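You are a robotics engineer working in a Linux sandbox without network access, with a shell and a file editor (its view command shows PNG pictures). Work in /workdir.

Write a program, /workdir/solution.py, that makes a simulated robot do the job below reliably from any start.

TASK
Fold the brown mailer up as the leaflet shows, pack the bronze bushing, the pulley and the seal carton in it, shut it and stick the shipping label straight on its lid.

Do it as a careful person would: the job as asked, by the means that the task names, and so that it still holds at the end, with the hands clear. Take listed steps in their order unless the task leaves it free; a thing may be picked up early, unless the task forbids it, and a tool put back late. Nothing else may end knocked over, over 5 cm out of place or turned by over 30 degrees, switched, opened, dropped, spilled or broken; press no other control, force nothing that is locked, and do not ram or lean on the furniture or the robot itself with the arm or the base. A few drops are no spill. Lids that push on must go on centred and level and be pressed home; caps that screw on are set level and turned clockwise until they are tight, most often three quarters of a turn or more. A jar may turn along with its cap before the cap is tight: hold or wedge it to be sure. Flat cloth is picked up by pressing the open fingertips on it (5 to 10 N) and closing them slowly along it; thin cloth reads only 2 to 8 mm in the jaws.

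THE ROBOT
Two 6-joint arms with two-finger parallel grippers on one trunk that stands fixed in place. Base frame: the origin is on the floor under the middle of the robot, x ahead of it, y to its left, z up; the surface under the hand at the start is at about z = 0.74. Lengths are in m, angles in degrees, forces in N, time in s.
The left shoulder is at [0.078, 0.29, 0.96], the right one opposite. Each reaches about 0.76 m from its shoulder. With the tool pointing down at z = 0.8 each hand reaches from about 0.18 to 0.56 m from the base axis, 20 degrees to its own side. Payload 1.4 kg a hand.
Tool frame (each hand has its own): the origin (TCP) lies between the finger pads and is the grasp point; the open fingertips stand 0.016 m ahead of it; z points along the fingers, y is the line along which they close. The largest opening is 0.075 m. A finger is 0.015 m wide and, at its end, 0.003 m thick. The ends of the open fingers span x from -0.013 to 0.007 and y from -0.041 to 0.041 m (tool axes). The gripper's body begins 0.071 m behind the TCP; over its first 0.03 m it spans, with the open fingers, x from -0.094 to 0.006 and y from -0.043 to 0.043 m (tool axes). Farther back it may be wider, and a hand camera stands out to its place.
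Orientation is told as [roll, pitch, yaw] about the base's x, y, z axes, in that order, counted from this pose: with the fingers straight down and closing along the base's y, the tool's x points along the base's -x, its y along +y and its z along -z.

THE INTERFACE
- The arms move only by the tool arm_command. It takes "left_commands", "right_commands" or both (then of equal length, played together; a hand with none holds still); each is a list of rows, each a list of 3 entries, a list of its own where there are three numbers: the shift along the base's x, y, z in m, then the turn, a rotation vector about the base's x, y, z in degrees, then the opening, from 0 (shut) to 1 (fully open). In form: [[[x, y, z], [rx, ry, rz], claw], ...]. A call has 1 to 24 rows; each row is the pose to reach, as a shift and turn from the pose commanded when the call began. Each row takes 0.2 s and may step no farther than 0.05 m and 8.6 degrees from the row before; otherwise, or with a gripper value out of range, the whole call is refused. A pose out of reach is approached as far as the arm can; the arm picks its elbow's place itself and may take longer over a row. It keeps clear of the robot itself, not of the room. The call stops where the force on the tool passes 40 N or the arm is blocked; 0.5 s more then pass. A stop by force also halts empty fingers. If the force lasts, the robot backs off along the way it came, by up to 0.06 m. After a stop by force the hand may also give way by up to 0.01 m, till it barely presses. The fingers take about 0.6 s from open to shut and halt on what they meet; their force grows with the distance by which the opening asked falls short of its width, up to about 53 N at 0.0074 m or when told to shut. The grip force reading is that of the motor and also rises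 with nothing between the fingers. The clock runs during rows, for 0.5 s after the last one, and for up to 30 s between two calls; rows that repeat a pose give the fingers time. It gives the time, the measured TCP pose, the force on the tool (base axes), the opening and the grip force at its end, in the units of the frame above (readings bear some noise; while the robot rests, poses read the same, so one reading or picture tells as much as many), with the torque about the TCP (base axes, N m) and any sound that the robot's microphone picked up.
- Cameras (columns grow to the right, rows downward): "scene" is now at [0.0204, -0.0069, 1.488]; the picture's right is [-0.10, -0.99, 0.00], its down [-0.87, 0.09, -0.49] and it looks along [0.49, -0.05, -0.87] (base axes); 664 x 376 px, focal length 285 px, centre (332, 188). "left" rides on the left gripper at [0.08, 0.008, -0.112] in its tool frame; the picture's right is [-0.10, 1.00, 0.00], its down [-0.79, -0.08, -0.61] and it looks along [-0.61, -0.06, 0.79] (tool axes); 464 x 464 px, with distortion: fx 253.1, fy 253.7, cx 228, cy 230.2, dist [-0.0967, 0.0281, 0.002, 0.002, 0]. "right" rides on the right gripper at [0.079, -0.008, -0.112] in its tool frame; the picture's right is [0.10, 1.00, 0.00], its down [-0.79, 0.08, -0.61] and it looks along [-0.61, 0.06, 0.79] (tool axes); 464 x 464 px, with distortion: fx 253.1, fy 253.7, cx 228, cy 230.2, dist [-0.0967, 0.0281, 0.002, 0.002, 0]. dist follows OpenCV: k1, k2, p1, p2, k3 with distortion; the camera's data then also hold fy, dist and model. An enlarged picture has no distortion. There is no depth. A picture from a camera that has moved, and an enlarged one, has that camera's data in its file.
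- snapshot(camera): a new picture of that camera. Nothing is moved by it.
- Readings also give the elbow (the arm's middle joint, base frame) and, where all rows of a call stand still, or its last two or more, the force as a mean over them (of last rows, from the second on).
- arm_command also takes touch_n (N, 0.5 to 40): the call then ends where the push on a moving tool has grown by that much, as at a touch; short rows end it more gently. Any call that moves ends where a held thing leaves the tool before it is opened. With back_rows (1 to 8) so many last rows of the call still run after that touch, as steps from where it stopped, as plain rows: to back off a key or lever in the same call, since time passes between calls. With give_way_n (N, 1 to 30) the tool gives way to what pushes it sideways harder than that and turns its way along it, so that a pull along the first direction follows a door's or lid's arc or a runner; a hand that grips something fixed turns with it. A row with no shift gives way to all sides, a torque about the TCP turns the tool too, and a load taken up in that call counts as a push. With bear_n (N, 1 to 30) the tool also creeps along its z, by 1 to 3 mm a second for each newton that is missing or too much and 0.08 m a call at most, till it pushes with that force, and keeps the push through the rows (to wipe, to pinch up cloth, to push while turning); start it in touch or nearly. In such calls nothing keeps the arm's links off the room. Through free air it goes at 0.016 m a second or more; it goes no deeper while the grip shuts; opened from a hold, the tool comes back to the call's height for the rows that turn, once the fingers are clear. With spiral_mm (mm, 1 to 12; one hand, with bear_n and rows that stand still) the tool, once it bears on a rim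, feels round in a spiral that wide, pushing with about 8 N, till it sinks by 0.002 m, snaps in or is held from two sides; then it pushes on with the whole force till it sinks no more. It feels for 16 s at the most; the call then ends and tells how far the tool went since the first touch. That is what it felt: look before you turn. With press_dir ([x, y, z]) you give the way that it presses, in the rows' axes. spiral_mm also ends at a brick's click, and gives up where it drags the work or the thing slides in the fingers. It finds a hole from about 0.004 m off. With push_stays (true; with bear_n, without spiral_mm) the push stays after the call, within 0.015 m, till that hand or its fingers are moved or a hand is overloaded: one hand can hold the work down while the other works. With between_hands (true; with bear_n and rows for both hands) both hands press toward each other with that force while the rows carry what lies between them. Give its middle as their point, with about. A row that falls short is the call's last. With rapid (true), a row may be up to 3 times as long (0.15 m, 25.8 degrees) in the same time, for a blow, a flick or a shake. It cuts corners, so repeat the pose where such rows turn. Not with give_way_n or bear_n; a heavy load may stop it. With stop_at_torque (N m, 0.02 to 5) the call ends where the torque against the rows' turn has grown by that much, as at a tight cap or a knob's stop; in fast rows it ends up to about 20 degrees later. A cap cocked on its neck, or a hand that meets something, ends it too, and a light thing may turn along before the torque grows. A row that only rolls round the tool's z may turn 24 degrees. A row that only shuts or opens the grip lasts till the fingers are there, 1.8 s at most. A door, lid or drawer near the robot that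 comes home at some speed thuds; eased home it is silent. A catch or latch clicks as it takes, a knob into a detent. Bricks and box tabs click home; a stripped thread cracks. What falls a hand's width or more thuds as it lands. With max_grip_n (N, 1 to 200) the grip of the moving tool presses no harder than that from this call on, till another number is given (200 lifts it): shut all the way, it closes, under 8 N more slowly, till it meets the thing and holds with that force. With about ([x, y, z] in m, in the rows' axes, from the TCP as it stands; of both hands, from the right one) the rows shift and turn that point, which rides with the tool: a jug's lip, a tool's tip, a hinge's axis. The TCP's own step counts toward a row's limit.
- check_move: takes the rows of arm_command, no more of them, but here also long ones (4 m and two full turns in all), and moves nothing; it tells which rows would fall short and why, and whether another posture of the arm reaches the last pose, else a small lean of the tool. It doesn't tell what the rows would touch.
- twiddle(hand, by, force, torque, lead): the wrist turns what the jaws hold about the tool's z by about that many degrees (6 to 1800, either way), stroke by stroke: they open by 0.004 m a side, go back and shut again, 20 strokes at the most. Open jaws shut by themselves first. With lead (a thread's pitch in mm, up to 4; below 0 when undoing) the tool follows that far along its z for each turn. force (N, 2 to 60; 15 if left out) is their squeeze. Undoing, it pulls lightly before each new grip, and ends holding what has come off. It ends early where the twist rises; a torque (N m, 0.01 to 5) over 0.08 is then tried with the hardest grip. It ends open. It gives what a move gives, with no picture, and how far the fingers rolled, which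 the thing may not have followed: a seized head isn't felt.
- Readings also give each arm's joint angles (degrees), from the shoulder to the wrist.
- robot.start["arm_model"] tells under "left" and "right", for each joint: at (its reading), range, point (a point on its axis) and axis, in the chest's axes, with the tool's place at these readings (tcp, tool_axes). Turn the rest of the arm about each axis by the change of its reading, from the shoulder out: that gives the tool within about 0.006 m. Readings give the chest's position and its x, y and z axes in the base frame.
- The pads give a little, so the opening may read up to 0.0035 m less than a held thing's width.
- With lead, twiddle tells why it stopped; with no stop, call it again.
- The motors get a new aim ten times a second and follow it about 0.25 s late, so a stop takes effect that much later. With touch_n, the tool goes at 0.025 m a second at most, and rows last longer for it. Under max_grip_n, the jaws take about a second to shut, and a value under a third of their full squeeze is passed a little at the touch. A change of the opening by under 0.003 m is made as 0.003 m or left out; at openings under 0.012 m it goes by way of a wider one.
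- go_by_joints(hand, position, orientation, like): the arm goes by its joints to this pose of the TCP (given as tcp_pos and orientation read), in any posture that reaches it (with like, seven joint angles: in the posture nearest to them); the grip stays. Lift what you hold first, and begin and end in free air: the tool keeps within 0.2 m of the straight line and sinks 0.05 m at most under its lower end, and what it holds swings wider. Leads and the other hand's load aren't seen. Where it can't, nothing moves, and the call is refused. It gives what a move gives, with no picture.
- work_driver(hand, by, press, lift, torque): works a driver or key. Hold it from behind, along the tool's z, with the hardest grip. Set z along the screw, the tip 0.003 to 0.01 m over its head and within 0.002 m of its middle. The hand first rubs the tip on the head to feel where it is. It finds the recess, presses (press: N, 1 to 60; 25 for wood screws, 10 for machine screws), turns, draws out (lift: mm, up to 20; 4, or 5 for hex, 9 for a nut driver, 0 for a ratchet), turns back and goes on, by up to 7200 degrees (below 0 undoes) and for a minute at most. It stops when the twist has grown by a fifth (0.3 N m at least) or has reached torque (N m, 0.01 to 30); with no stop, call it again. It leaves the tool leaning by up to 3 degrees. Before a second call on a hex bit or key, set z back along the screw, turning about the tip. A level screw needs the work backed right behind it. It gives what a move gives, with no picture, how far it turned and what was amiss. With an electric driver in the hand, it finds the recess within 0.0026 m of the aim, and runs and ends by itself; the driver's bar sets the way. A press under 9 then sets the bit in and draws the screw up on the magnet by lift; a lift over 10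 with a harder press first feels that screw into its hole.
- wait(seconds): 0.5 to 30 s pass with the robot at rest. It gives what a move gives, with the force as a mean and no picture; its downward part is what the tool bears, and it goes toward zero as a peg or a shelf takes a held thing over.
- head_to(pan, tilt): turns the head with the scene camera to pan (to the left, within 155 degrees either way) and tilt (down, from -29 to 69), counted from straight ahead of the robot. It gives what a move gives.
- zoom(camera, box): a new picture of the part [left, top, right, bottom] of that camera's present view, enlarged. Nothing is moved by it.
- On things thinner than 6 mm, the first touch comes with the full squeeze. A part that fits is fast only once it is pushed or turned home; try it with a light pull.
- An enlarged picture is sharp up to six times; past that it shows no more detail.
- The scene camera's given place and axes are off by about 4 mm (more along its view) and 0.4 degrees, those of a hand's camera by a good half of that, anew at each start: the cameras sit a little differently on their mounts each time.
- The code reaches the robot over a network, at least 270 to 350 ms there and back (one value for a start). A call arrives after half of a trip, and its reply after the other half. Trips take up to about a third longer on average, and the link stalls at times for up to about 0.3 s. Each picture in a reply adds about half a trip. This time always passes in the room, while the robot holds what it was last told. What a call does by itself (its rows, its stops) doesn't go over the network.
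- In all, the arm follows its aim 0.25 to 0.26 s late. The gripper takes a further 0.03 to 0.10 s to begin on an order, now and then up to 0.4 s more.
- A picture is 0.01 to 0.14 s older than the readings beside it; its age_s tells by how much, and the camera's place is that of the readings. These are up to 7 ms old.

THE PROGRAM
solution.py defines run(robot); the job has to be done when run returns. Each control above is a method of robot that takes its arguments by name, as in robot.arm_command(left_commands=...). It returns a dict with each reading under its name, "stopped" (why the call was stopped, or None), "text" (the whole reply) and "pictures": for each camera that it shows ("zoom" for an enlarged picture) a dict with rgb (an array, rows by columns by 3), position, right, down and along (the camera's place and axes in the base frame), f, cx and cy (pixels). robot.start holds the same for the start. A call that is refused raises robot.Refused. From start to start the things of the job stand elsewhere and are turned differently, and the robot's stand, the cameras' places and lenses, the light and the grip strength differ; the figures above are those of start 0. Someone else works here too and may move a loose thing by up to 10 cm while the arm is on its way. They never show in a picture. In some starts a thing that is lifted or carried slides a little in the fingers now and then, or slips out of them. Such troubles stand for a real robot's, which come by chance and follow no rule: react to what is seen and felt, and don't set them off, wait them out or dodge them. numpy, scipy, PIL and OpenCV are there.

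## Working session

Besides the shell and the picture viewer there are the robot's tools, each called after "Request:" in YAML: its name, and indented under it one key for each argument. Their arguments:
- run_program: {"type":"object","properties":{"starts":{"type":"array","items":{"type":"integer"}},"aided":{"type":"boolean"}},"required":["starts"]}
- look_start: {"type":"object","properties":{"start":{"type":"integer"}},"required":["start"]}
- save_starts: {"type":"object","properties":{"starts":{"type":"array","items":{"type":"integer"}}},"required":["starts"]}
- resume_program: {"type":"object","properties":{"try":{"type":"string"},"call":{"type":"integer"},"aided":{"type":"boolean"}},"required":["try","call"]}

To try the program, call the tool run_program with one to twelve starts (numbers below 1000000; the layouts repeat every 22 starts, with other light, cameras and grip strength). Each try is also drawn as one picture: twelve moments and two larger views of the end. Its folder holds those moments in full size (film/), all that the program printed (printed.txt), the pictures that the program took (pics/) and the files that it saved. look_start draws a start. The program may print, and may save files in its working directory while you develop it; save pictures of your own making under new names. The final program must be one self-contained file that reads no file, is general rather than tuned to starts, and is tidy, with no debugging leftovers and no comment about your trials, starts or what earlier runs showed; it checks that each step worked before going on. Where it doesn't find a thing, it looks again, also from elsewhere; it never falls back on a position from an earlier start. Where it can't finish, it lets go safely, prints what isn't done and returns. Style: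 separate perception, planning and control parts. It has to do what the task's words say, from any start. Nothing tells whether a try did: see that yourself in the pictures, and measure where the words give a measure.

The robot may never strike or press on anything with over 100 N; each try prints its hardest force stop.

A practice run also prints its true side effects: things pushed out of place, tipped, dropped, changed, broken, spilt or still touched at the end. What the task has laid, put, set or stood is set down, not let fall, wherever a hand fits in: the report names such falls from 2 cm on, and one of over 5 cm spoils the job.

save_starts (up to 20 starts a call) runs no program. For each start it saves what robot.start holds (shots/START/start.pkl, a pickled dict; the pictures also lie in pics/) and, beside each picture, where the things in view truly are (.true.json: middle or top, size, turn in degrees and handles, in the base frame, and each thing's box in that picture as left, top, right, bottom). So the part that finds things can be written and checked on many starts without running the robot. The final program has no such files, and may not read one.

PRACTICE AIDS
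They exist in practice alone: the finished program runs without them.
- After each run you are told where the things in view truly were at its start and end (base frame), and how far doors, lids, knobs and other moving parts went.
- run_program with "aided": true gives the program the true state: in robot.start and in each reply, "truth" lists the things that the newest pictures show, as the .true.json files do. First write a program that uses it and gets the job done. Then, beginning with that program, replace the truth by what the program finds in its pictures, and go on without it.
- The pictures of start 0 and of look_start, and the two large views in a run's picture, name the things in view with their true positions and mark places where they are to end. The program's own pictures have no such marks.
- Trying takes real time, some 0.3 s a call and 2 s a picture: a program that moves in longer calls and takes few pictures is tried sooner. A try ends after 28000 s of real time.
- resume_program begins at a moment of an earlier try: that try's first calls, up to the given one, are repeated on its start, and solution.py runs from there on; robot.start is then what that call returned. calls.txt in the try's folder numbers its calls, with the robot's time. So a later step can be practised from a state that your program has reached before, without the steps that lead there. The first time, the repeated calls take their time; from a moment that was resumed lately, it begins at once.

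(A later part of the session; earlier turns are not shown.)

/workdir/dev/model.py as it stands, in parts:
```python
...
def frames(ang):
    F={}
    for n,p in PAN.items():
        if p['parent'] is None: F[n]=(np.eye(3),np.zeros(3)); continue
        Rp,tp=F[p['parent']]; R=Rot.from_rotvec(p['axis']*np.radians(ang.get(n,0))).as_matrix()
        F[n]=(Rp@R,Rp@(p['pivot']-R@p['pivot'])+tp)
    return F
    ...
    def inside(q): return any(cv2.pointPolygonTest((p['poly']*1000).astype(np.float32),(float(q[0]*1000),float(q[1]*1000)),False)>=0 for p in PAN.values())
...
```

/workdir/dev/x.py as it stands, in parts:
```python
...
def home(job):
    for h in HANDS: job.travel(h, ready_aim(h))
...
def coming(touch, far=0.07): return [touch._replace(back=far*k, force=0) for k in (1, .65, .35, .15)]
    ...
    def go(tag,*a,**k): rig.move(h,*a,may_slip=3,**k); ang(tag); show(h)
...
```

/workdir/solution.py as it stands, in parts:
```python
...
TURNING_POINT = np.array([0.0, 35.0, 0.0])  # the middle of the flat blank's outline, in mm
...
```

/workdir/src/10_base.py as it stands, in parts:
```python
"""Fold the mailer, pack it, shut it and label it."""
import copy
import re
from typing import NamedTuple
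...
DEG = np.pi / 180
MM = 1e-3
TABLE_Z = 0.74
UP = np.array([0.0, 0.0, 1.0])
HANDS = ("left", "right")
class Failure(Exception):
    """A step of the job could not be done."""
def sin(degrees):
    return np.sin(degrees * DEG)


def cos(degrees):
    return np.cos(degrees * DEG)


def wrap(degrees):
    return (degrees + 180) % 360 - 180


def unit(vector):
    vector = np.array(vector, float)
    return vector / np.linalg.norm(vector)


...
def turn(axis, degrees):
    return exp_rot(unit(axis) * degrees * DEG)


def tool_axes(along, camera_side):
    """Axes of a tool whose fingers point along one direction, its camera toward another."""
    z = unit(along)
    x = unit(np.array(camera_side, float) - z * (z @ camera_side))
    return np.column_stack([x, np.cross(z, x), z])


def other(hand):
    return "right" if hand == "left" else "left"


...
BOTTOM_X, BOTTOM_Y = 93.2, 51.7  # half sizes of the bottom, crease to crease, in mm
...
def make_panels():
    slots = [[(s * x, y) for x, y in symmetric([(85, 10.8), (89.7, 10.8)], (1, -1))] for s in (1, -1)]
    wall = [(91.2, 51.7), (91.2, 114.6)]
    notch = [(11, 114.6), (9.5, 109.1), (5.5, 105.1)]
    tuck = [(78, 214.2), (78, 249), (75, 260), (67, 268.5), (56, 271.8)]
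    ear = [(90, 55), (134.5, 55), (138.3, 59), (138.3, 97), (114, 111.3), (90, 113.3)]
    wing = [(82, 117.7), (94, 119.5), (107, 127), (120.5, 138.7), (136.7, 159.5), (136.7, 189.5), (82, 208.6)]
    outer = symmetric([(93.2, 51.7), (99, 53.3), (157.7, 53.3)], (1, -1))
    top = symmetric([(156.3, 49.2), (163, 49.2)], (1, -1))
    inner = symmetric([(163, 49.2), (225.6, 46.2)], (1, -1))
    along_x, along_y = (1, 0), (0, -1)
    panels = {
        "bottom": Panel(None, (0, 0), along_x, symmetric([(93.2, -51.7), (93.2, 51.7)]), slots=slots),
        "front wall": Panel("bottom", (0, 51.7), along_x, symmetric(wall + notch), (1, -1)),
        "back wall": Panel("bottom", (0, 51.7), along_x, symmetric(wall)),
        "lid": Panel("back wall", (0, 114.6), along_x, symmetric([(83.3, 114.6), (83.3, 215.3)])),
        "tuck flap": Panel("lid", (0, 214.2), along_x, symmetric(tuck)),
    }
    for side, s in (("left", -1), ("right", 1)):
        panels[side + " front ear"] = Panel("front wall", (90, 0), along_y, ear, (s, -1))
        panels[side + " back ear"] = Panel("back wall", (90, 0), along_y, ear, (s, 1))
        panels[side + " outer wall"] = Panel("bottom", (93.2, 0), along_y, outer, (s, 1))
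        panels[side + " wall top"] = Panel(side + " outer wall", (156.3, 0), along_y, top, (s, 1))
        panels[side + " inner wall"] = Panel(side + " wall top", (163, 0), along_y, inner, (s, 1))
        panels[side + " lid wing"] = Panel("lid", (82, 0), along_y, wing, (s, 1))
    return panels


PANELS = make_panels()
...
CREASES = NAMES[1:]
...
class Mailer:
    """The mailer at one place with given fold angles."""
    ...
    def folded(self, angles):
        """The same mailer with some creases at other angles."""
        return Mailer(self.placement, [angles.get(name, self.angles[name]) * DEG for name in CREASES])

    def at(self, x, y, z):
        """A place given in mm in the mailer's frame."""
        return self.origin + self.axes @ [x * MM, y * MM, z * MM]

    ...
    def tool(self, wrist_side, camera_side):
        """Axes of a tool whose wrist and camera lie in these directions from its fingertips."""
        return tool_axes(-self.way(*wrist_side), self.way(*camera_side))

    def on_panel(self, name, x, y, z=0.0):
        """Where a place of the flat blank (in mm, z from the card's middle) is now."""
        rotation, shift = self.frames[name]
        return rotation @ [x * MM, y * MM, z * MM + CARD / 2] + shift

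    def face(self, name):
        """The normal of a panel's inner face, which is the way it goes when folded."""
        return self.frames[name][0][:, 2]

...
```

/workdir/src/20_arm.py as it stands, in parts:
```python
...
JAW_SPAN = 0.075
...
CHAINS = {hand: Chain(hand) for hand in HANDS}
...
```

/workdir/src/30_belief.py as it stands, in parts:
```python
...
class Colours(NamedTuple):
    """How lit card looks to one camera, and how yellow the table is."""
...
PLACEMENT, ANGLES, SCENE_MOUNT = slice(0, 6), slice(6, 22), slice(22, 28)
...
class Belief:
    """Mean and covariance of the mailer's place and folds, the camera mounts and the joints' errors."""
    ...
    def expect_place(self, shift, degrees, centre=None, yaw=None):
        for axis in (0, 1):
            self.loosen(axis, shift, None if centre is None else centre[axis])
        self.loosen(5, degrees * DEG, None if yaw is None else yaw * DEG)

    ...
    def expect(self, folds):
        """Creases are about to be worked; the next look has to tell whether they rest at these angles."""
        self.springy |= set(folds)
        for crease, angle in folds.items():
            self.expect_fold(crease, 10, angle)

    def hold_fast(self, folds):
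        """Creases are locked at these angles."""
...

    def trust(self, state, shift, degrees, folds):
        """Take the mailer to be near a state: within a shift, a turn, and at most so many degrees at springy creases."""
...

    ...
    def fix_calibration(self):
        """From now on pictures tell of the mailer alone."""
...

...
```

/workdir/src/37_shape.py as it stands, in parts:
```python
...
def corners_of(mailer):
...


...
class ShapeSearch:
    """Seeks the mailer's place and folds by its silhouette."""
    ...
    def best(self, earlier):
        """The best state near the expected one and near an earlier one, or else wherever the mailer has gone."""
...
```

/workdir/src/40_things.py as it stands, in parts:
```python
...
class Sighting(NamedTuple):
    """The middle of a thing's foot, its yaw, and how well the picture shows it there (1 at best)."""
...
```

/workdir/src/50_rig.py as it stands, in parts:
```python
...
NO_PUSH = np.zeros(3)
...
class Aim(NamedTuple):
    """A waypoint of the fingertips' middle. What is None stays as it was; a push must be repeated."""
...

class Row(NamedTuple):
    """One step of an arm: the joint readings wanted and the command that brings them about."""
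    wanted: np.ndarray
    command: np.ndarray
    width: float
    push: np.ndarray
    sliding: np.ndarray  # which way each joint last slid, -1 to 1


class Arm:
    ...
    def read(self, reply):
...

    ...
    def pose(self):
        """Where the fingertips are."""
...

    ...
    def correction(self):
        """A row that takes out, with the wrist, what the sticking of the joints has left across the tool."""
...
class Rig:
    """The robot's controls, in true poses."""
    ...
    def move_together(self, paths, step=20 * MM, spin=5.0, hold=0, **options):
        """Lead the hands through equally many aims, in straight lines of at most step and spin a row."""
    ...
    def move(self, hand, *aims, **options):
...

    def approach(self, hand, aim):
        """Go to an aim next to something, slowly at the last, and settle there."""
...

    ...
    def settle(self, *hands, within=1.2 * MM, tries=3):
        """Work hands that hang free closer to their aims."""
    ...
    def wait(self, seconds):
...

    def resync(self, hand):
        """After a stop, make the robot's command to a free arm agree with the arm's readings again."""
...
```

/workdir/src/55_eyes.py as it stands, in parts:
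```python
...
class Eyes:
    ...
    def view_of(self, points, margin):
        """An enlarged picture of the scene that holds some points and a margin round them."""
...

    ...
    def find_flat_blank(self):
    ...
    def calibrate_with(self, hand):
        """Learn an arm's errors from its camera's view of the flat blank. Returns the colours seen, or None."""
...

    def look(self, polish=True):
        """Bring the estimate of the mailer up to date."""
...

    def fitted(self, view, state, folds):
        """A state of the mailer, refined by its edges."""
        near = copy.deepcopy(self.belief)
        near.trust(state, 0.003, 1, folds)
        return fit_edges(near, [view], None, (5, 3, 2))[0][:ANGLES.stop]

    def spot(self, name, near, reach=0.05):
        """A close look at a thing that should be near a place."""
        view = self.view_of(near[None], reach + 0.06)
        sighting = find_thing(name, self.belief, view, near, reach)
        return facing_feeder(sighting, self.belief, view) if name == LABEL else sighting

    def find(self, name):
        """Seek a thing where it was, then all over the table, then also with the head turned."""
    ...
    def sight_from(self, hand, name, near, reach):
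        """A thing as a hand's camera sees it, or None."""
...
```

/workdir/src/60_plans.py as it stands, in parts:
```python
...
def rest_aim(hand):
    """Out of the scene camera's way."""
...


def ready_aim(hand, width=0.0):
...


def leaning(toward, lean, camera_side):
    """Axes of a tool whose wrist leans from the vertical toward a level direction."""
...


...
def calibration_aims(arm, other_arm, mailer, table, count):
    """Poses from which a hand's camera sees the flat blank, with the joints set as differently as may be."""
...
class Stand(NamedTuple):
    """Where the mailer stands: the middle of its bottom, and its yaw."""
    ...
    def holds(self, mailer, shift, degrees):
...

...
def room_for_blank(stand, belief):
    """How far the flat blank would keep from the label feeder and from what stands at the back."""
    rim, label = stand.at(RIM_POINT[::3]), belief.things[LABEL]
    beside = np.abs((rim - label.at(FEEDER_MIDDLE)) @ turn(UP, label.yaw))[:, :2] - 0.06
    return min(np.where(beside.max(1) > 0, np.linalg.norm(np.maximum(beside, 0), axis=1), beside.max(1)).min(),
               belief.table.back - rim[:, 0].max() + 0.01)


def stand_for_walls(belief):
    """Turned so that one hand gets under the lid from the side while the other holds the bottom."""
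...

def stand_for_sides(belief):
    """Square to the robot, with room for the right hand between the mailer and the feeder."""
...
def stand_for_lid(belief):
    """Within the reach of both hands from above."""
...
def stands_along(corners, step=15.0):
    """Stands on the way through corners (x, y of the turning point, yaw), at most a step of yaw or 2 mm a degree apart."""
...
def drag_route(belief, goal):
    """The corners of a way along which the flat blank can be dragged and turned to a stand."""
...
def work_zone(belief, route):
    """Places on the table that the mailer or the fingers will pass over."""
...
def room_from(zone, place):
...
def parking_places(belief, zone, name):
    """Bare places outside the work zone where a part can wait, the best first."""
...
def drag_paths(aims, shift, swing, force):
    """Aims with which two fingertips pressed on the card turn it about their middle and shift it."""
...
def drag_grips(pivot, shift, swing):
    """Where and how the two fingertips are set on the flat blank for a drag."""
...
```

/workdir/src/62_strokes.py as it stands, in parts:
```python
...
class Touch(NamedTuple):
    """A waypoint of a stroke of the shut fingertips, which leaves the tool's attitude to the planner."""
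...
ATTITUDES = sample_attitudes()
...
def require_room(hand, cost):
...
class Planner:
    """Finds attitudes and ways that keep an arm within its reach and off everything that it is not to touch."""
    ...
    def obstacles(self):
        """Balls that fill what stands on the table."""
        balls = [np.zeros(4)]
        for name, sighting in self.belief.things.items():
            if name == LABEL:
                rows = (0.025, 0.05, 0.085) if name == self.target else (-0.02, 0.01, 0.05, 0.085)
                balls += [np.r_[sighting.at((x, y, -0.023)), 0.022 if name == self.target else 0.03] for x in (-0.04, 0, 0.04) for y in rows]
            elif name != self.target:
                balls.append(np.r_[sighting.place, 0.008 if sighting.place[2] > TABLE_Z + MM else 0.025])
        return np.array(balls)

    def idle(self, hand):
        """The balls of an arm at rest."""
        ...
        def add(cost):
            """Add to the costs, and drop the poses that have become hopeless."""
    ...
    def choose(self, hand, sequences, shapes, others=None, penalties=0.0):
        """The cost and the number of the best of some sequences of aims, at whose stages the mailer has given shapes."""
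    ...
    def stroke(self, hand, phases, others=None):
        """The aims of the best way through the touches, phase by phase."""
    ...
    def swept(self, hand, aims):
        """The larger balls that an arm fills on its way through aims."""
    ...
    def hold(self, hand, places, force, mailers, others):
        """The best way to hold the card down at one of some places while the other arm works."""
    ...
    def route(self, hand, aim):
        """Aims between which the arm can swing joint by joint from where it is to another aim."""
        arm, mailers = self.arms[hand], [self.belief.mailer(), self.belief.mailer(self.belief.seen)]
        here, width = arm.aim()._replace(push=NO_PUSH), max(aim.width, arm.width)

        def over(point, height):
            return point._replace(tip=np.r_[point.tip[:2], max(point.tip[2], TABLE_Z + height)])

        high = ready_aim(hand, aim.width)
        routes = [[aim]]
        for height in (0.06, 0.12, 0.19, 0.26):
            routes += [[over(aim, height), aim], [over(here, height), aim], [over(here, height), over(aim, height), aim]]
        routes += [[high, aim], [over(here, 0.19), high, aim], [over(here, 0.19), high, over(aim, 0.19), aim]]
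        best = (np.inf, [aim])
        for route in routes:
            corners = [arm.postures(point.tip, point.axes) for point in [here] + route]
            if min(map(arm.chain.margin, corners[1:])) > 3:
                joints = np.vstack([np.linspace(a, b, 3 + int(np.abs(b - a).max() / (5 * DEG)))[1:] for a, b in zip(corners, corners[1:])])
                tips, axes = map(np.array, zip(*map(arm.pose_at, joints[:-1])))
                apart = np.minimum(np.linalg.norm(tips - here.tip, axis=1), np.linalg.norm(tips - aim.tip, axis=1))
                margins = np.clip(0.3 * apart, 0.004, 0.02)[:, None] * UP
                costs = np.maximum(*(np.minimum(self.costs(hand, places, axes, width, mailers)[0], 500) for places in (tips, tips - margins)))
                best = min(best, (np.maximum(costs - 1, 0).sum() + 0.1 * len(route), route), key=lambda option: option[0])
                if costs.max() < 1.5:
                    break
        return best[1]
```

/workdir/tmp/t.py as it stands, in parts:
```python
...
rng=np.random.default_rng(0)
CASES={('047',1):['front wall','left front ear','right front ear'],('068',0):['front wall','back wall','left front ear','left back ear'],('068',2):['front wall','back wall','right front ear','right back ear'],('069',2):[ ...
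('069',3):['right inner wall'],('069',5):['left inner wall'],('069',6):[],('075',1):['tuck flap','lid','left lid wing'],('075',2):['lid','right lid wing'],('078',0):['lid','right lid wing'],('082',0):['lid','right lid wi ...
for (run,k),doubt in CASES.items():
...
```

```bash
cd /workdir && cat > src/64_folds.py <<'E'


# ======================================================================================
# Planning: the folds
#
# Card springs back about half way, so every crease is bent nearly flat onto itself.
# Places on the card are given in mm of the flat blank.
# ======================================================================================

SIGN = {"left": -1, "right": 1, "front": -1, "back": 1}


def touch_on(mailer, panel, spot, folds, force=0.0, shapes=None):
    """A touch on a panel's outer face when the mailer has some other folds; shapes are what to keep off."""
    shape = mailer.folded(folds)
    mailers = [shape] if shapes is None else [mailer.folded(other_folds) for other_folds in shapes]
    return Touch(shape.on_panel(panel, *spot, -1.4), mailers, shape.face(panel), force)


def coming_to(touch, far=0.07):
    """Touches that bring the tool along its length to a first one."""
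    return [touch._replace(back=far * share, force=0.0) for share in (1, 0.65, 0.35, 0.15, 0)]


class Pinch(NamedTuple):
    """One finger stands on a crease, the other takes the flat flap's edge and lifts it as the tool tilts."""
    hinge: np.ndarray
    outward: np.ndarray
    length: float
    axes: np.ndarray
    tilt: float

    def aim(self, tilt, width, shift=NO_PUSH, push=NO_PUSH):
        rotation = turn(np.cross(self.outward, UP), tilt)
        return Aim(self.hinge + shift + rotation @ self.outward * width / 2, rotation @ self.axes, width, push)


PINCH_FORCE = 22.0
PINCHES = {  # spots on the crease, the way to the flap's edge, the flap's length
    "tuck flap": ([(-30, 214.2), (0, 214.2), (30, 214.2)], (0, 1), 57.6),
    "front wall": ([(-40, -51.7), (40, -51.7)], (0, -1), 62.9),
    "left inner wall": ([(-163, -28), (-163, 28)], (-1, 0), 62.6),
    "right inner wall": ([(163, -28), (163, 28)], (1, 0), 62.6),
}


def plan_pinch(planner, mailer, crease):
    """The hand and the pinch with which a flat flap is best bent up."""
    spots, outward, length = PINCHES[crease]
    outward = mailer.way(*outward, 0)
    along, options = np.cross(outward, UP), []
    for tilt, hand in itertools.product((36, 44, 52), HANDS):
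        ways = list(itertools.product(spots, (-1, 1), range(-30, 46, 10)))
        pinches = [Pinch(mailer.at(*spot, 2.8), outward, length * MM, leaning(side * along, lean, side * along), tilt) for spot, side, lean in ways]
        cost, number = planner.choose(
            hand, [[pinch.aim(a, pinch.length + 4 * MM, 4 * MM * UP, -PINCH_FORCE * UP) for a in (0, 20, tilt)] for pinch in pinches],
            [[mailer.folded({crease: a - 3})] for a in (0, 20, tilt)], planner.idle(other(hand)),
            np.array([(way[2] / 30) ** 2 + 2000 * max(planner.belief.table.front + 0.015 - pinch.hinge[0], 0) for way, pinch in zip(ways, pinches)]),
        )
        options.append((cost + (52 - tilt) / 6, hand, pinches[number]))
    return best_option(options)


def best_option(options):
    """The hand and the plan of the cheapest of some options."""
    cost, hand, plan = min(options, key=lambda option: option[0])
    require_room(hand, cost)
    return hand, plan


def back_wall_touches(mailer):
    """Entry, lift, swing and over-bending: the finger goes under the tuck flap and the lid to the wall."""
    start, lid, tuck = (mailer.angles[crease] for crease in ("back wall", "lid", "tuck flap"))
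    brushed = {"left lid wing": 25, "left back ear": 25}

    def arc(angle):
        shape = {"back wall": max(angle, start), "lid": min(lid, 90 - angle), **(brushed if angle < 120 and start < 25 else {})}
        return touch_on(mailer, "back wall", (-72, 106), {"back wall": angle}, 0.025 * angle + 0.2, [shape])

    entry, lift = coming_to(arc(min(start - 14, 50))), []
    if start < 25:
        entry = coming_to(Touch(mailer.at(-90, 262, 6), [mailer]), 0.05)[::4]
        lift = [Touch(mailer.at(-64, 260, 6), [mailer])] + [
            touch_on(mailer, "tuck flap", (-60, 252), {"back wall": a, "lid": 0.45 * a, "tuck flap": tuck + a, **brushed}, 0.3) for a in (10, 20, 30)
        ] + [touch_on(mailer, "lid", (-70, 165), {"back wall": 42, "lid": 12, **brushed}, 0.7)]
    return [entry, lift, [arc(a) for a in (55, 70, 90, 110, 130)], [arc(a) for a in (140, 150, 158)]]


def front_wall_touches(mailer):
    """Entry, lift, swing and over-bending of the front wall."""
    start = mailer.angles["front wall"]

    def arc(angle):
        ears = {side + " front ear": np.interp(angle, [134, 160], [0, -75]) for side in HANDS}
        shape = {"front wall": max(np.interp(angle, [30, 75, 180], [50, 75, 180]), start), **ears}
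        return touch_on(mailer, "front wall", (10, -103), {"front wall": angle}, 0.026 * angle + 0.2, [shape])

    entry, lift = coming_to(arc(min(start - 14, 50))), []
    if start < 40:
        edge = -BOTTOM_Y - 63 * cos(start)
        entry = coming_to(Touch(mailer.at(10, edge - 12, 7), [mailer]), 0.05)[::4]
        lift = [Touch(mailer.at(10, edge + 10, 8), [mailer.folded({"front wall": 40})], mailer.way(0, 1, 0), 0.5), arc(30), arc(45)]
    return [entry, lift, [arc(a) for a in (60, 75, 90, 110, 130)], [arc(a) for a in (140, 150, 158)]]


def fold_reached(mailer, crease, tip):
    """The angle at which fingertips on its outer face hold a wall."""
    panel = PANELS[crease]
    rotation, shift = mailer.frames[panel.parent]
    arm = (tip - shift) @ rotation - panel.pivot
    out = arm @ np.cross(UP, panel.axis)
    return (np.arctan2(arm[2], out) / DEG + 90) % 360 - 90 + 7 * MM / np.hypot(arm[2], out) / DEG


def nudge_touches(mailer, end, x, height, goal):
    """Entry and push that set the front or the back wall at an angle; friction then holds it there."""
    wall = end + " wall"
    start = mailer.angles[wall]
    way = np.sign(goal - start)

    def touch(angle, force=0.0):
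        shape = mailer.folded({wall: angle})
        place = shape.on_panel(wall, x, SIGN[end] * (BOTTOM_Y + height), -1.4 * way)
        return Touch(place, [shape if way * (angle - start) > 0 else mailer], way * shape.face(wall), force)

    return [coming_to(touch(start - 14 * way), 0.05), [touch(start), touch((start + goal) / 2), touch(goal, 1.0)]]


def ear_touches(mailer, side, end):
    """Entry and fold of an ear."""
    ear, wall = f"{side} {end} ear", end + " wall"
    start, upright = mailer.angles[ear], mailer.angles[wall]

    def spot(out, up):
        return SIGN[side] * (90 + out), SIGN[end] * (BOTTOM_Y + up)

    first, second = (
        touch_on(mailer, ear, spot(out, 17), {ear: start - behind}, 0.0, [{}, {ear: start - give, wall: upright - 4}])
        for behind, out, give in ((38, 50, 10), (22, 42, 0))
    )
    fold = [second]
    for angle in np.linspace(start - 4, 168, int((168 - start) / 15) + 2):
        ahead = {ear: angle + np.interp(angle, [0, 70], [25, 0])}
        swayed = {**ahead, wall: np.interp(angle, [0, 50, 110, 150], [upright, 93, 93, 78])}
        force = (0.45 * max(angle, 0) + 6) / 36 * (angle > start)
        place = spot(36, np.interp(angle, [0, 90, 150], [17, 30, 20]))
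        fold.append(touch_on(mailer, ear, place, {ear: angle}, force, [ahead, swayed] if angle > 0 else [ahead]))
    return [coming_to(first), fold]


ROLL_Y = -22


def side_chain(side, outer, top, inner):
    return {side + " outer wall": outer, side + " wall top": top, side + " inner wall": inner}


def rolled_side(side):
    return {**side_chain(side, 90, 89, 91), side + " front ear": 90, side + " back ear": 90}


def roll_touches(planner, mailer, side):
    """Entry under the side's bent end, and the lift that stands the side up with its end hooked inward."""
    sign, inner = SIGN[side], side + " inner wall"
    inward, outer = mailer.way(-sign, 0, 0), mailer.angles[side + " outer wall"]
    bent = mailer.angles[inner] + mailer.angles[side + " wall top"]
    lift = []
    for *folds, spot in ((6, 2, bent + 8, 45), (14, 4, bent + 10, 45), (24, 7, 30, 44), (36, 10, 32, 41), (48, 12, 34, 37),
                         (60, 14, 36, 32), (70, 16, 36, 27), (80, 19, 36, 22), (88, 22, 36, 18)):
        if folds[0] > min(outer, 75) + 3:
            shape = side_chain(side, *folds[:2], folds[2] + np.interp(folds[0], [6, 40], [20, 0]))
            lift.append(touch_on(mailer, inner, (sign * (163 + spot), ROLL_Y), side_chain(side, *folds), 40 / spot, [shape]))
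    if outer < 8:
        edge, sloping = 163 + 62.6 * cos(bent), ATTITUDES[ATTITUDES[:, :, 2] @ inward > sin(30)]
        entry = coming_to(Touch(mailer.at(sign * (edge + 10), ROLL_Y, 7), [mailer], inward, attitudes=sloping), 0.05)[::2]
        under = mailer.at(sign * (edge - np.interp(bent, [12, 25], [5, 13])), ROLL_Y, 7)
        lift = [Touch(under, [mailer.folded(side_chain(side, 0, 0, bent + 8))], inward)] + lift
        lift[:4] = [touch._replace(attitudes=sloping) for touch in lift[:4]]
    else:
        first = touch_on(mailer, inner, (sign * 198, ROLL_Y), {})
        entry = coming_to(first._replace(place=first.place - 0.012 * first.toward), 0.05)[::2]
        lift = [first] + lift
    astride = np.array([mailer.tool((0, -sin(lean), cos(lean)), (0, camera, 0)) for lean in (0, 7, 14) for camera in (-1, 1)])
    tips = np.tile(mailer.at(sign * 90, ROLL_Y, 24), (len(astride), 1))
    costs = planner.costs(side, tips, astride, 0.016, [mailer.folded(rolled_side(side))], planner.idle(other(side)))[0]
    lift[-1] = lift[-1]._replace(attitudes=astride[costs <= costs.min() + 2])
    return [entry, lift]


def roll_jaws(mailer, side, last):
    """From the lift's last aim: opening over the hooked end, pressing it level, and taking it down inside."""
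    sign = SIGN[side]

    def jaws(inner, height, outer, inward=0.0, down=0.0):
        return Aim(mailer.at(sign * (inner + outer) / 2, ROLL_Y, height), last.axes, (outer - inner) * MM, mailer.way(-sign * inward, 0, -down))

    x, _, z = (last.tip - mailer.origin) @ mailer.axes / MM * [sign, 1, 1]
    over = [jaws(x, z, x + width, 1.5, 2) for width in (12, 24, 36)]
    level = [jaws(78, 76, 112, 1.5, 4), jaws(78, 69, 112, 1.5, 5), jaws(77, 62, 112, 1.5, 5)]
    down = [jaws(72, 54, 110, 0, 3), jaws(68, 44, 108, 0, 2), jaws(68, 30, 104, 0, 1), jaws(68, 18, 101), jaws(68, 9, 100), jaws(76, 8, 98)]
    return over, level, down, jaws(74, 95, 104)


def wall_grip(mailer, x, camera, lean, push=NO_PUSH):
    """Open jaws astride the front wall."""
    return Aim(mailer.at(x, -BOTTOM_Y, 40), mailer.tool((sin(lean), 0, cos(lean)), (camera, 0, 0)), 0.04, push)


def plan_shift(planner, mailer, stand):
    """The hand and the aims that take the mailer to a stand by its front wall."""
    swing, start = wrap(stand.yaw - mailer.yaw), mailer.folded({"front wall": 90})
    stages = [start.moved(mailer.origin[:2] + share * (stand[:2] - mailer.origin[:2]), mailer.yaw + share * swing)
              for share in np.linspace(0, 1, int(abs(swing) / 10) + 2)]
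    sequences = [[wall_grip(stage, *way) for stage in stages] for way in itertools.product((-40, -25, 25, 40), (-1, 1), (-35, -20, 0, 20, 35))]
    options = []
    for hand in HANDS:
        cost, number = planner.choose(hand, sequences, [[stage] for stage in stages], planner.idle(other(hand)))
        options.append((cost, hand, sequences[number]))
    return best_option(options)


def plan_wall_hold(planner, mailer, hand, others):
    """A grip on the front wall that keeps the box still while the other hand works at the lid."""
    force = 10.0 if mailer.at(0, -BOTTOM_Y, 0)[0] > planner.belief.table.front else 2.0
    grips = [wall_grip(mailer, SIGN[hand] * x, camera, SIGN[hand] * lean, -force * UP)
             for x, camera, lean in itertools.product((28, 45), (-1, 1), (0, 12, 24, 36))]
    cost, number = planner.choose(hand, [[grip._replace(width=0.03)] for grip in grips], [[mailer]], others)
    require_room(hand, cost)
    return grips[number]


def plan_tuck(planner, mailer, hand, others, top=138):
    """Aims for the jaws on the tuck flap's edge: coming, over-bending it against the lid, letting go."""
    tuck, lid = mailer.angles["tuck flap"], mailer.angles["lid"]
    stages = [mailer.folded({"tuck flap": tuck + share * (top - tuck), "lid": lid + min(1, 1.3 * share) * (-72 - lid)})
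              for share in np.linspace(0, 1, 9)]
    stages = stages[:1] + stages + [mailer.folded({"tuck flap": 0.53 * (top - 6), "lid": lid - 3})]

    def sequence(x, camera, slant):
        aims = []
        for number, stage in enumerate(stages):
            flap = stage.frames["tuck flap"][0]
            out, across = flap @ [sin(slant), cos(slant), 0], flap @ [cos(slant), -sin(slant), 0]
            tip = stage.on_panel("tuck flap", x, 247.8) + (0.035 * out if number == 0 else 0)
            push = -stage.face("lid") * 0.5 * np.clip(number - 1, 0, 5) if number < len(stages) - 1 else NO_PUSH
            aims.append(Aim(tip, tool_axes(-out, camera * across), 0.03 if number < 2 else 0.006, push))
        return aims

    sequences = [sequence(SIGN[hand] * x, camera, SIGN[hand] * slant)
                 for x, camera, slant in itertools.product((-15, 0, 20), (-1, 1), (30, 38, 45, 52, 60))]
    cost, number = planner.choose(hand, sequences, [[stage] for stage in stages], others)
    require_room(hand, cost)
    return sequences[number]


def wing_touches(mailer, side):
    """Entry behind a wing of the open lid, and its fold, during which the lid sways."""
    sign, wing = SIGN[side], side + " lid wing"
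    start, lid = mailer.angles[wing], min(mailer.angles["lid"], -10)
    steep = np.array([mailer.tool((sign * np.tan(out * DEG), np.tan(back * DEG), 1), (-sign * cos(roll), -sin(roll), 0))
                      for out, back, roll in itertools.product((8, 12, 16), (0, 4, 8), range(0, 91, 10))])
    first, second = (
        Touch(mailer.at(sign * 113, 64 - 70 * sin(angle), 82), [mailer.folded({"lid": angle})], mailer.way(0, -1, 0), attitudes=steep)
        for angle in (lid, (lid - 10) / 2)
    )
    stages = [(angle, np.interp(angle - start, [0, 17, 50, 85, 135], [-10, -13, -17, -22, -32])) for angle in np.linspace(start, 135, 9)]
    fold = [second]
    for angle, sway in stages + [(150, -36), (163, -43), (172, -50), (172, -54)]:
        out = np.interp(angle, [20, 100], [30, 41])
        touch = touch_on(mailer, wing, (sign * (82 + out), np.interp(angle, [8, 70], [137, 160])), {wing: angle, "lid": sway},
                         (0.4 * max(angle, 0) + 30) / out * (angle > start), [{wing: angle + np.interp(angle, [0, 70], [25, 0]), "lid": sway}])
        fold.append(touch._replace(attitudes=steep if angle < 55 else None))
    return [coming_to(first), fold]


def astride_lid(mailer, camera, lean, lid, tuck, tuck_force=0.0, lid_force=0.0):
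    """One fingertip on the tuck flap and the other on the lid."""
    shape = mailer.folded({"lid": lid, "tuck flap": tuck})
    down_flap = np.interp(lid, [0, 30, 66, 72, 80, 90], [24, 36, 35, 26, 12, -5])
    front = shape.on_panel("tuck flap", 0, 214.2 + down_flap, -1.4 - np.interp(lid, [70, 78], [0, 5]))
    rear, least = shape.on_panel("lid", 0, 168.6, -1.4), np.interp(lid, [0, 30, 31], [10, 0, -30])
    if rear[2] < front[2] + 0.058 * sin(least):
        rear = front + 0.058 * mailer.way(0, cos(least), sin(least))
    across = mailer.way(1, 0, 0)
    along = np.cross(unit(rear - front), across)
    axes = tool_axes(along * cos(lean) - across * sin(lean), camera * (across * cos(lean) + along * sin(lean)))
    return Aim((front + rear) / 2, axes, np.linalg.norm(rear - front), tuck_force * shape.face("tuck flap") + lid_force * shape.face("lid"))


def plan_shut(planner, mailer):
    """The hand and the aims that swing the lid down while they steer the tuck flap in behind the front wall."""
    lid, tuck = mailer.angles["lid"], mailer.angles["tuck flap"]
    stages = [(-12, tuck, 0.3, 0), (5, tuck + 3, 0.5, 0), (18, tuck + 8, 1, 0), (29, 84, 2, 0), (37, 92, 2.8, 0), (44, 101, 3.2, 1),
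              (50, 108, 3.5, 2.5), (54, 112, 3.5, 3), (59, 112, 3.5, 3), (64, 110, 3.5, 3), (69, 106, 3, 4), (74, 102, 1, 4.5), (82, 97, 0, 5)]
    stages = [(lid, tuck, 0, 0)] + [stage for stage in stages if stage[0] > min(lid + 8, 50)]
    shapes = [[mailer.folded({"lid": stage[0], "tuck flap": stage[1]})] for stage in stages]
    ways = list(itertools.product((-1, 1), (-30, -20, -10, 0, 10, 20, 30)))
    sequences = [[astride_lid(mailer, *way, *stage) for stage in stages] for way in ways]
    loose = [[aim._replace(tip=aim.tip + 4 * MM * UP, width=aim.width + 4 * MM, push=NO_PUSH) for aim in aims[::3]] for aims in sequences]
    options = []
    for hand in HANDS:
        cost, number = planner.choose(hand, loose, shapes[::3], planner.idle(other(hand)), np.array([(lean / 30) ** 2 for _, lean in ways]))
        options.append((cost, hand, sequences[number]))
    return best_option(options)


def press_touches(mailer):
    """Entry and push that press the nearly shut lid home."""
    lid = min(mailer.angles["lid"], 80)
    first = touch_on(mailer, "lid", (0, 200), {"lid": lid - 8}, shapes=[{}])
    push = [touch_on(mailer, "lid", (0, 200), {"lid": angle, "tuck flap": 182 - angle}, force) for angle, force in ((lid, 1), (84, 4), (90, 10))]
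    return [coming_to(first, 0.04)[::2], push]


# ======================================================================================
# Planning: the parts and the label
# ======================================================================================

SLOTS = {CARTON: -5, PULLEY: 47, BUSHING: -57}  # where the parts lie along the box, in mm


class Carry(NamedTuple):
    take: Aim
    put: Aim
    width: float


def part_grips(places, headings, lean, width):
    """Grips on a part that lies at places, with the wrist and the camera leaning toward headings."""
    grips = []
    for place, heading in itertools.product(places, headings):
        axes = leaning((cos(heading), sin(heading)), lean, (cos(heading), sin(heading)))
        grips.append(Aim(place + 8 * MM * axes[:, 2] * [1, 1, 0] + (2 + 7 * sin(lean)) * MM * UP, axes, width))
    return grips


def plan_carry(planner, name, places, opening):
    """How the left hand takes a part and sets it down at one of some places, leaning as little as it can."""
    sighting, mailer, options = planner.belief.things[name], planner.belief.mailer(), []
    ways = [(np.arange(0, 360, 15), 2 * SHAPES[name][:, 0].max())]
    if name == CARTON:
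        ways = [(sighting.yaw + np.array([0, 180]), 0.04), (sighting.yaw + np.array([90, 270]), 0.05)]
    for lean, (headings, width) in itertools.product((0, 12, 20, 28, 36, 44, 50), ways):
        takes, puts = part_grips([sighting.place], headings, lean, 0.07), part_grips(places, range(0, 360, 10), lean, width + opening)
        take_cost, take = planner.choose("left", [[raised(aim, 3 * MM), drawn_back(aim, 0.08)] for aim in takes], [[mailer]] * 2)
        if take_cost < 1000:
            put_cost, put = planner.choose("left", [[raised(aim, 2 * MM), drawn_back(aim, 0.08)] for aim in puts], [[mailer]] * 2)
            options.append((take_cost + put_cost + (lean / 8) ** 2, "left", Carry(takes[take], puts[put], width)))
    return best_option(options or [(np.inf, "left", None)])[1]


def is_packed(sighting, mailer):
    return (np.abs((sighting.place - mailer.origin) @ mailer.axes)[:2] < [0.08, 0.045]).all()


LID_TOP = 66.0
LABEL_X = 20.0  # the label's middle lies so far to the right on the lid
LABEL_STRIP = 70 / 3  # the label bends in about so many mm


def label_grip(label, along, free, skew, lean, camera):
    """The grip on a label's near edge when a line across it lies flat and some length of it rises to the fingertips."""
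    slope = turn(UP, label.yaw) @ turn((1, 0, 0), lean - 90)
    axes = tool_axes(slope @ [sin(skew), cos(skew), 0], camera * slope @ [cos(skew), -sin(skew), 0])
    return Aim(label.at((0, along * MM, 0)) - free * MM * slope[:, 1], axes, 0.03)


def label_place(mailer):
    return Sighting(mailer.at(LABEL_X, 0, LID_TOP), mailer.yaw, 1.0)


def laying(mailer, skew, lean, camera):
    """Aims that lay the label on the lid from its far edge on."""
    return [label_grip(label_place(mailer), 35 - n * LABEL_STRIP, 57 - n * LABEL_STRIP, skew, lean, camera)._replace(width=0.0) for n in range(3)]


def plan_label(planner, mailer):
    """The right hand's grip on the label in its feeder, and the skew, lean and camera side for laying it."""
    label, options = planner.belief.things[LABEL], []
    for skew, camera in itertools.product((0, -10, 10, -20, 20, -30, 30), (1, -1)):
        leans = np.array([45, 52, 60])
        takes = [label_grip(label, -22, 0, skew, lean, camera) for lean in leans]
        take_cost, take = planner.choose("right", [[aim, drawn_back(aim, 0.04), raised(aim, 0.06)] for aim in takes], [[mailer]] * 3, None, (leans - 45) / 10)
        lays = [[raised(aim, 6 * MM) for aim in laying(mailer, skew, lean, camera)] for lean in leans]
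        lays = [aims + [aims[-1]._replace(tip=aims[-1].tip + mailer.way(0, -0.03, 0.012))] for aims in lays]
        lay_cost, lay = planner.choose("right", lays, [[mailer]] * 4, None, np.abs(leans - 52) / 10)
        options.append((take_cost + lay_cost + (skew / 12) ** 2, "right", (takes[take], (skew, leans[lay], camera))))
    return best_option(options)[1]
E
cat > src/66_hands.py <<'E'


# ======================================================================================
# Control: what the hands do
# ======================================================================================


class Hands:
    def __init__(self, rig, planner):
        self.rig, self.planner, self.arms = rig, planner, rig.arms
        self.gripping = set()
        self.holder = None

    def travel(self, hand, aim, hold=0):
        self.rig.swing({hand: self.planner.route(hand, aim)}, hold)

    def retire(self):
        """Take both hands out of the picture, the one that held the work last."""
        for hand in sorted(HANDS, key=lambda hand: hand == self.holder):
            if np.linalg.norm(self.arms[hand].aim().tip - rest_aim(hand).tip) > 0.03:
                self.travel(hand, rest_aim(hand))
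        self.holder = None

    def enter(self, hand, aims):
        """Travel to the first aim and go on through the others to the last, which is next to the card."""
        self.travel(hand, aims[0])
        if len(aims) > 2:
            self.rig.move(hand, *aims[1:-1])
        self.rig.approach(hand, aims[-1])

    def follow(self, hand, aims, stride=1, limit=0.02, step=10 * MM):
        """Go through aims, taking out after every few what the soft arm has lagged. Returns the last correction."""
        offset = NO_PUSH
        for start in range(0, len(aims), stride):
            part = aims[start:start + stride]
            self.rig.move(hand, *[aim._replace(tip=aim.tip + offset) for aim in part], step=step, hold=1, may_slip=3)
            offset = offset + 0.7 * (part[-1].tip - self.arms[hand].pose()[0])
            offset = offset * min(1, limit / max(np.linalg.norm(offset), 1e-9))
        return offset

    def retrace(self, hand, aims, away=None):
        """Go back through aims without pushing, then away, by default along the tool."""
        aims = [aim._replace(push=NO_PUSH) for aim in aims[::-1]]
        self.rig.move(hand, *aims, step=12 * MM, hold=1)
        self.rig.move(hand, drawn_back(aims[-1], 0.06) if away is None else Aim(aims[-1].tip + away))

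    def hover(self, hand, aim):
        self.travel(hand, raised(drawn_back(aim, 0.05), 0.02)._replace(push=NO_PUSH))

    def hold_down(self, hand, aim, force):
        self.holder = hand
        self.rig.move(hand, raised(aim, 7 * MM), hold=1)
        self.rig.move(hand, aim, Aim(push=-force * UP), step=4 * MM, hold=1)

    def let_go(self, hand):
        aim = self.arms[hand].aim()
        self.rig.move(hand, Aim(), Aim(aim.tip + 8 * MM * UP), Aim(raised(drawn_back(aim, 0.06), 0.02).tip))

    def grip(self, hand, force, width=0.0, push=NO_PUSH):
        """Shut the fingers with a force. Returns their opening."""
        self.gripping.add(hand)
        self.rig.move(hand, Aim(width=width, push=push), hold=8, max_grip_n=force)
        return self.arms[hand].width

    def open(self, hand, width, push=NO_PUSH):
        self.rig.move(hand, Aim(width=width, push=push), hold=2, max_grip_n=200)
        self.gripping.discard(hand)

    def release(self, hand, width=0.04):
        """Stop pushing, open the fingers and draw them back."""
        self.rig.move(hand, Aim())
        self.open(hand, width)
        self.rig.move(hand, Aim(drawn_back(self.arms[hand].aim(), 0.06).tip))

    def back_out(self, hand):
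        """Get a hand clear of the work from wherever it has come to be."""
        aim = Aim(*self.arms[hand].pose())
        if aim.tip[2] < TABLE_Z + 0.2:
            for goal in (raised(drawn_back(aim, 0.06), 0.015), raised(aim, 0.05)):
                with contextlib.suppress(Failure):
                    self.rig.move(hand, aim, goal, hold=1)
                    return

    def recover(self):
        """Let go and bring both arms to rest after a move has gone wrong."""
        order = sorted(HANDS, key=lambda hand: hand == self.holder)
        for hand in order:
            if hand in self.gripping:
                with contextlib.suppress(Failure):
                    self.open(hand, min(self.arms[hand].width + 0.015, JAW_SPAN))
            self.back_out(hand)
        for hand in order:
            for _ in range(3):
                try:
                    self.travel(hand, rest_aim(hand), hold=2)
                    self.rig.resync(hand)
                    break
                except Failure:
                    self.back_out(hand)
E
cat > src/70_steps.py <<'E'


# ======================================================================================
# The job, step by step
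# ======================================================================================


class Job:
    def __init__(self, robot):
        self.belief = Belief()
        self.rig = Rig(robot, self.belief)
        self.eyes = Eyes(self.rig, self.belief)
        self.planner = Planner(self.rig.arms, self.belief)
        self.hands = Hands(self.rig, self.planner)

    def steps(self):
        return [
            ("finding the mailer, the parts and the label", self.get_bearings),
            ("laying out the blank", self.lay_out),
            ("folding the front and back walls", self.fold_walls),
            ("folding the ears", self.fold_ears),
            ("rolling the side walls", self.roll_sides),
            ("folding the tuck flap and the wings", self.fold_lid_flaps),
            ("packing the parts", self.pack),
            ("shutting the lid", self.shut),
            ("sticking the label on", self.label),
        ]

    @property
    def mailer(self):
        return self.belief.mailer()

    def achieve(self, goal, done, action, *arguments, tries=3):
        """Repeat an action, with a look at the mailer after it, till its goal is met."""
        for _ in range(tries):
            if done():
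                return
            try:
                action(*arguments)
                self.hands.retire()
            except Failure as trouble:
                print(f"Trouble with {goal}: {trouble}")
                self.hands.recover()
            self.planner.target = None
            self.eyes.look()
        if not done():
            raise Failure(f"{goal} did not come right")

    def fold(self, crease, least, action, *arguments):
        self.achieve(f"the {crease}", lambda: self.mailer.angles[crease] > least, action, *arguments)

    def confirm(self, planned):
        """Make sure, with a hand about to touch it, that the mailer lies where the plan has it."""
        self.eyes.glance()
        if not Stand.of(planned).holds(self.mailer, 0.008, 4):
            raise Failure("the mailer has been moved")

    # ---------------------------------------------------------------------- finding things

    def get_bearings(self):
        self.rig.swing({hand: [rest_aim(hand)] for hand in HANDS})
        self.eyes.find_flat_blank()
        for hand in HANDS:
            self.calibrate(hand)
        self.belief.fix_calibration()
        for name in (LABEL, *PARTS):
            self.eyes.find(name)
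        self.eyes.look()

    def calibrate(self, hand):
        rig, colours = self.rig, []
        rig.swing({hand: [ready_aim(hand)]})
        for aim in calibration_aims(rig.arms[hand], rig.arms[other(hand)], self.mailer, self.belief.table, 9):
            try:
                rig.swing({hand: [aim]}, hold=3)
            except Stopped:
                rig.swing({hand: [ready_aim(hand)]}, hold=2)
                rig.resync(hand)
                continue
            colours += filter(None, [self.eyes.calibrate_with(hand)])
            if len(colours) == 6:
                break
        rig.swing({hand: [ready_aim(hand), rest_aim(hand)]})
        if len(colours) < 3:
            raise Failure(f"the {hand} hand's camera does not find the mailer")
        self.belief.colours[hand] = Colours(*np.median(colours, axis=0))

    # ---------------------------------------------------------------------- moving the mailer

    def lay_out(self):
        goal = stand_for_walls(self.belief)
        zone = work_zone(self.belief, drag_route(self.belief, goal))
        for name in sorted(PARTS, key=lambda name: -room_from(zone, self.belief.things[name].place)):
            self.achieve(f"setting the {name} aside", lambda: self.is_aside(name, zone), self.set_aside, name, zone)
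        self.drag_to(goal)

    def drag_to(self, goal):
        self.achieve("dragging the blank", lambda: goal.holds(self.mailer, 0.012, 4), self.drag_along, goal, tries=5)

    def drag_along(self, goal):
        for stand in stands_along(drag_route(self.belief, goal), 62)[1:]:
            self.drag(stand)
            self.hands.retire()
            self.eyes.look()
            if not stand.holds(self.mailer, 0.04, 20):
                return

    def drag(self, goal, force=8.0):
        """Press two fingertips on the flat blank and lead it toward a stand."""
        rig, planned = self.rig, self.mailer

        def error():
            return goal.at(TURNING_POINT) - Stand.of(self.mailer).at(TURNING_POINT), wrap(goal.yaw - self.mailer.yaw)

        shift, swing = error()
        aims = drag_grips(planned.on_panel("bottom", *TURNING_POINT[:2] / MM, 1.4), shift, np.clip(1.3 * swing, -65, 65))
        for hand, aim in aims.items():
            self.hands.travel(hand, raised(aim, 0.06))
        self.confirm(planned)
        rig.move_together({hand: [raised(aim, 8 * MM)] for hand, aim in aims.items()}, hold=1)
        rig.move_together({hand: [aim, Aim(push=-force * UP)] for hand, aim in aims.items()}, step=5 * MM, hold=1)
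        turned = 0.0
        for _ in range(3):
            shift, swing = error()
            swing = np.clip(swing, -70 - turned, 70 - turned)
            paths = drag_paths(aims, shift, swing, force)
            self.belief.expect_place(0.01, 3, goal[:2], goal.yaw)
            rig.move_together(paths, step=30 * MM, spin=8, hold=1)
            aims, turned = {hand: path[-1] for hand, path in paths.items()}, turned + swing
            self.eyes.glance()
            if goal.holds(self.mailer, 0.008, 3) or not goal.holds(self.mailer, 0.06, 30) or abs(turned) > 65:
                break
        tips = {hand: arm.pose()[0] for hand, arm in rig.arms.items()}
        rig.move_together({hand: [Aim(tip, push=-force * UP), Aim(), Aim(tip + 0.07 * UP)] for hand, tip in tips.items()})

    def shift_to(self, stand, within=0.012):
        self.achieve("shifting the mailer", lambda: stand.holds(self.mailer, within, 4), self.shift, stand)

    def shift(self, stand):
        """Take the mailer by its front wall and slide it to a stand."""
        planned = self.mailer
        hand, aims = plan_shift(self.planner, planned, stand)
        self.hands.travel(hand, drawn_back(aims[0], 0.05))
        self.confirm(planned)
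        self.rig.approach(hand, aims[0])
        self.hands.grip(hand, 15)
        self.belief.expect_place(0.01, 3, stand[:2], stand.yaw)
        if "front wall" in self.belief.springy:
            self.belief.expect({"front wall": 88})
        self.rig.move(hand, *[raised(aim, 4 * MM)._replace(width=0.0) for aim in aims], Aim(aims[-1].tip), hold=2)
        self.hands.release(hand)

    # ---------------------------------------------------------------------- folding

    def held_stroke(self, hand, touches, spots, force, shapes=()):
        """Hold the bottom down with the other hand at one of some spots. Returns the aims of a stroke."""
        planner, planned, holder = self.planner, self.mailer, other(hand)
        phases = planner.stroke(hand, touches(planned), planner.idle(holder))
        aim = planner.hold(holder, [planned.at(*spot, 2.8) for spot in spots], force,
                           [planned] + [planned.folded(folds) for folds in shapes], planner.swept(hand, sum(phases, [])))
        self.hands.hover(holder, aim)
        self.confirm(planned)
        self.hands.hold_down(holder, aim, force)
        self.eyes.glance()
        return planner.stroke(hand, touches(self.mailer))

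    def bend_up(self, crease):
        """Give a flat flap enough of a bend for a finger to get under it."""
        rig, planned, down = self.rig, self.mailer, -PINCH_FORCE * UP
        hand, pinch = plan_pinch(self.planner, planned, crease)
        self.hands.travel(hand, pinch.aim(-3, JAW_SPAN, 0.06 * UP))
        self.confirm(planned)
        pinch = pinch._replace(hinge=pinch.hinge + self.mailer.origin - planned.origin)
        wide = min(pinch.length + 0.014, JAW_SPAN)
        inward = -pinch.outward * (wide - pinch.length) / 2
        rig.move(hand, pinch.aim(-3, wide, inward + 6 * MM * UP), hold=2)
        rig.settle(hand)
        rig.move(hand, pinch.aim(-3, wide, inward), Aim(push=down), step=3 * MM, hold=1)
        self.belief.expect({crease: 0.42 * (pinch.tilt - 6)})
        width = self.hands.grip(hand, 12, 0.02, down)
        inward = inward + pinch.outward * (wide - width) / 2
        if width < pinch.length - 0.012:
            raise Failure("the finger missed the flap's edge")
        lift = [pinch.aim(tilt, width, inward, down)._replace(width=None) for tilt in np.linspace(0, pinch.tilt, 6)]
        rig.move(hand, *lift, spin=8, hold=1, may_slip=1)
        self.hands.open(hand, JAW_SPAN, down)
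        rig.move(hand, *[pinch.aim(tilt, width, inward + up * UP)._replace(width=None) for tilt, up in ((pinch.tilt, 0.01), (10, 0.07))])

    def fold_walls(self):
        self.fold("tuck flap", 12, self.bend_up, "tuck flap")
        self.fold("front wall", 10, self.bend_up, "front wall")
        self.fold("back wall", 74, self.raise_back_wall)
        self.fold("front wall", 74, self.raise_front_wall)

    def raise_back_wall(self):
        if self.mailer.angles["back wall"] < 25:
            self.drag_to(stand_for_walls(self.belief))
        spots = [(x, -24) for x in (-20, 0, 20)]
        phases = self.held_stroke("left", back_wall_touches, spots, 20, [{"back wall": 160, "lid": -58}])
        rest = {"back wall": 88, "lid": -30, "tuck flap": 20, "left back ear": -44, "right back ear": -44}
        self.raise_wall("left", "back wall", phases, rest, self.mailer.way(-0.07, 0, 0.01))

    def raise_front_wall(self):
        spots = itertools.product((-70, -58), (24, 31))
        shapes = [{"front wall": angle} for angle in (75, 100, 130)] + [{"front wall": 158, "left front ear": -75, "right front ear": -75}]
        phases = self.held_stroke("right", front_wall_touches, spots, 22, shapes)
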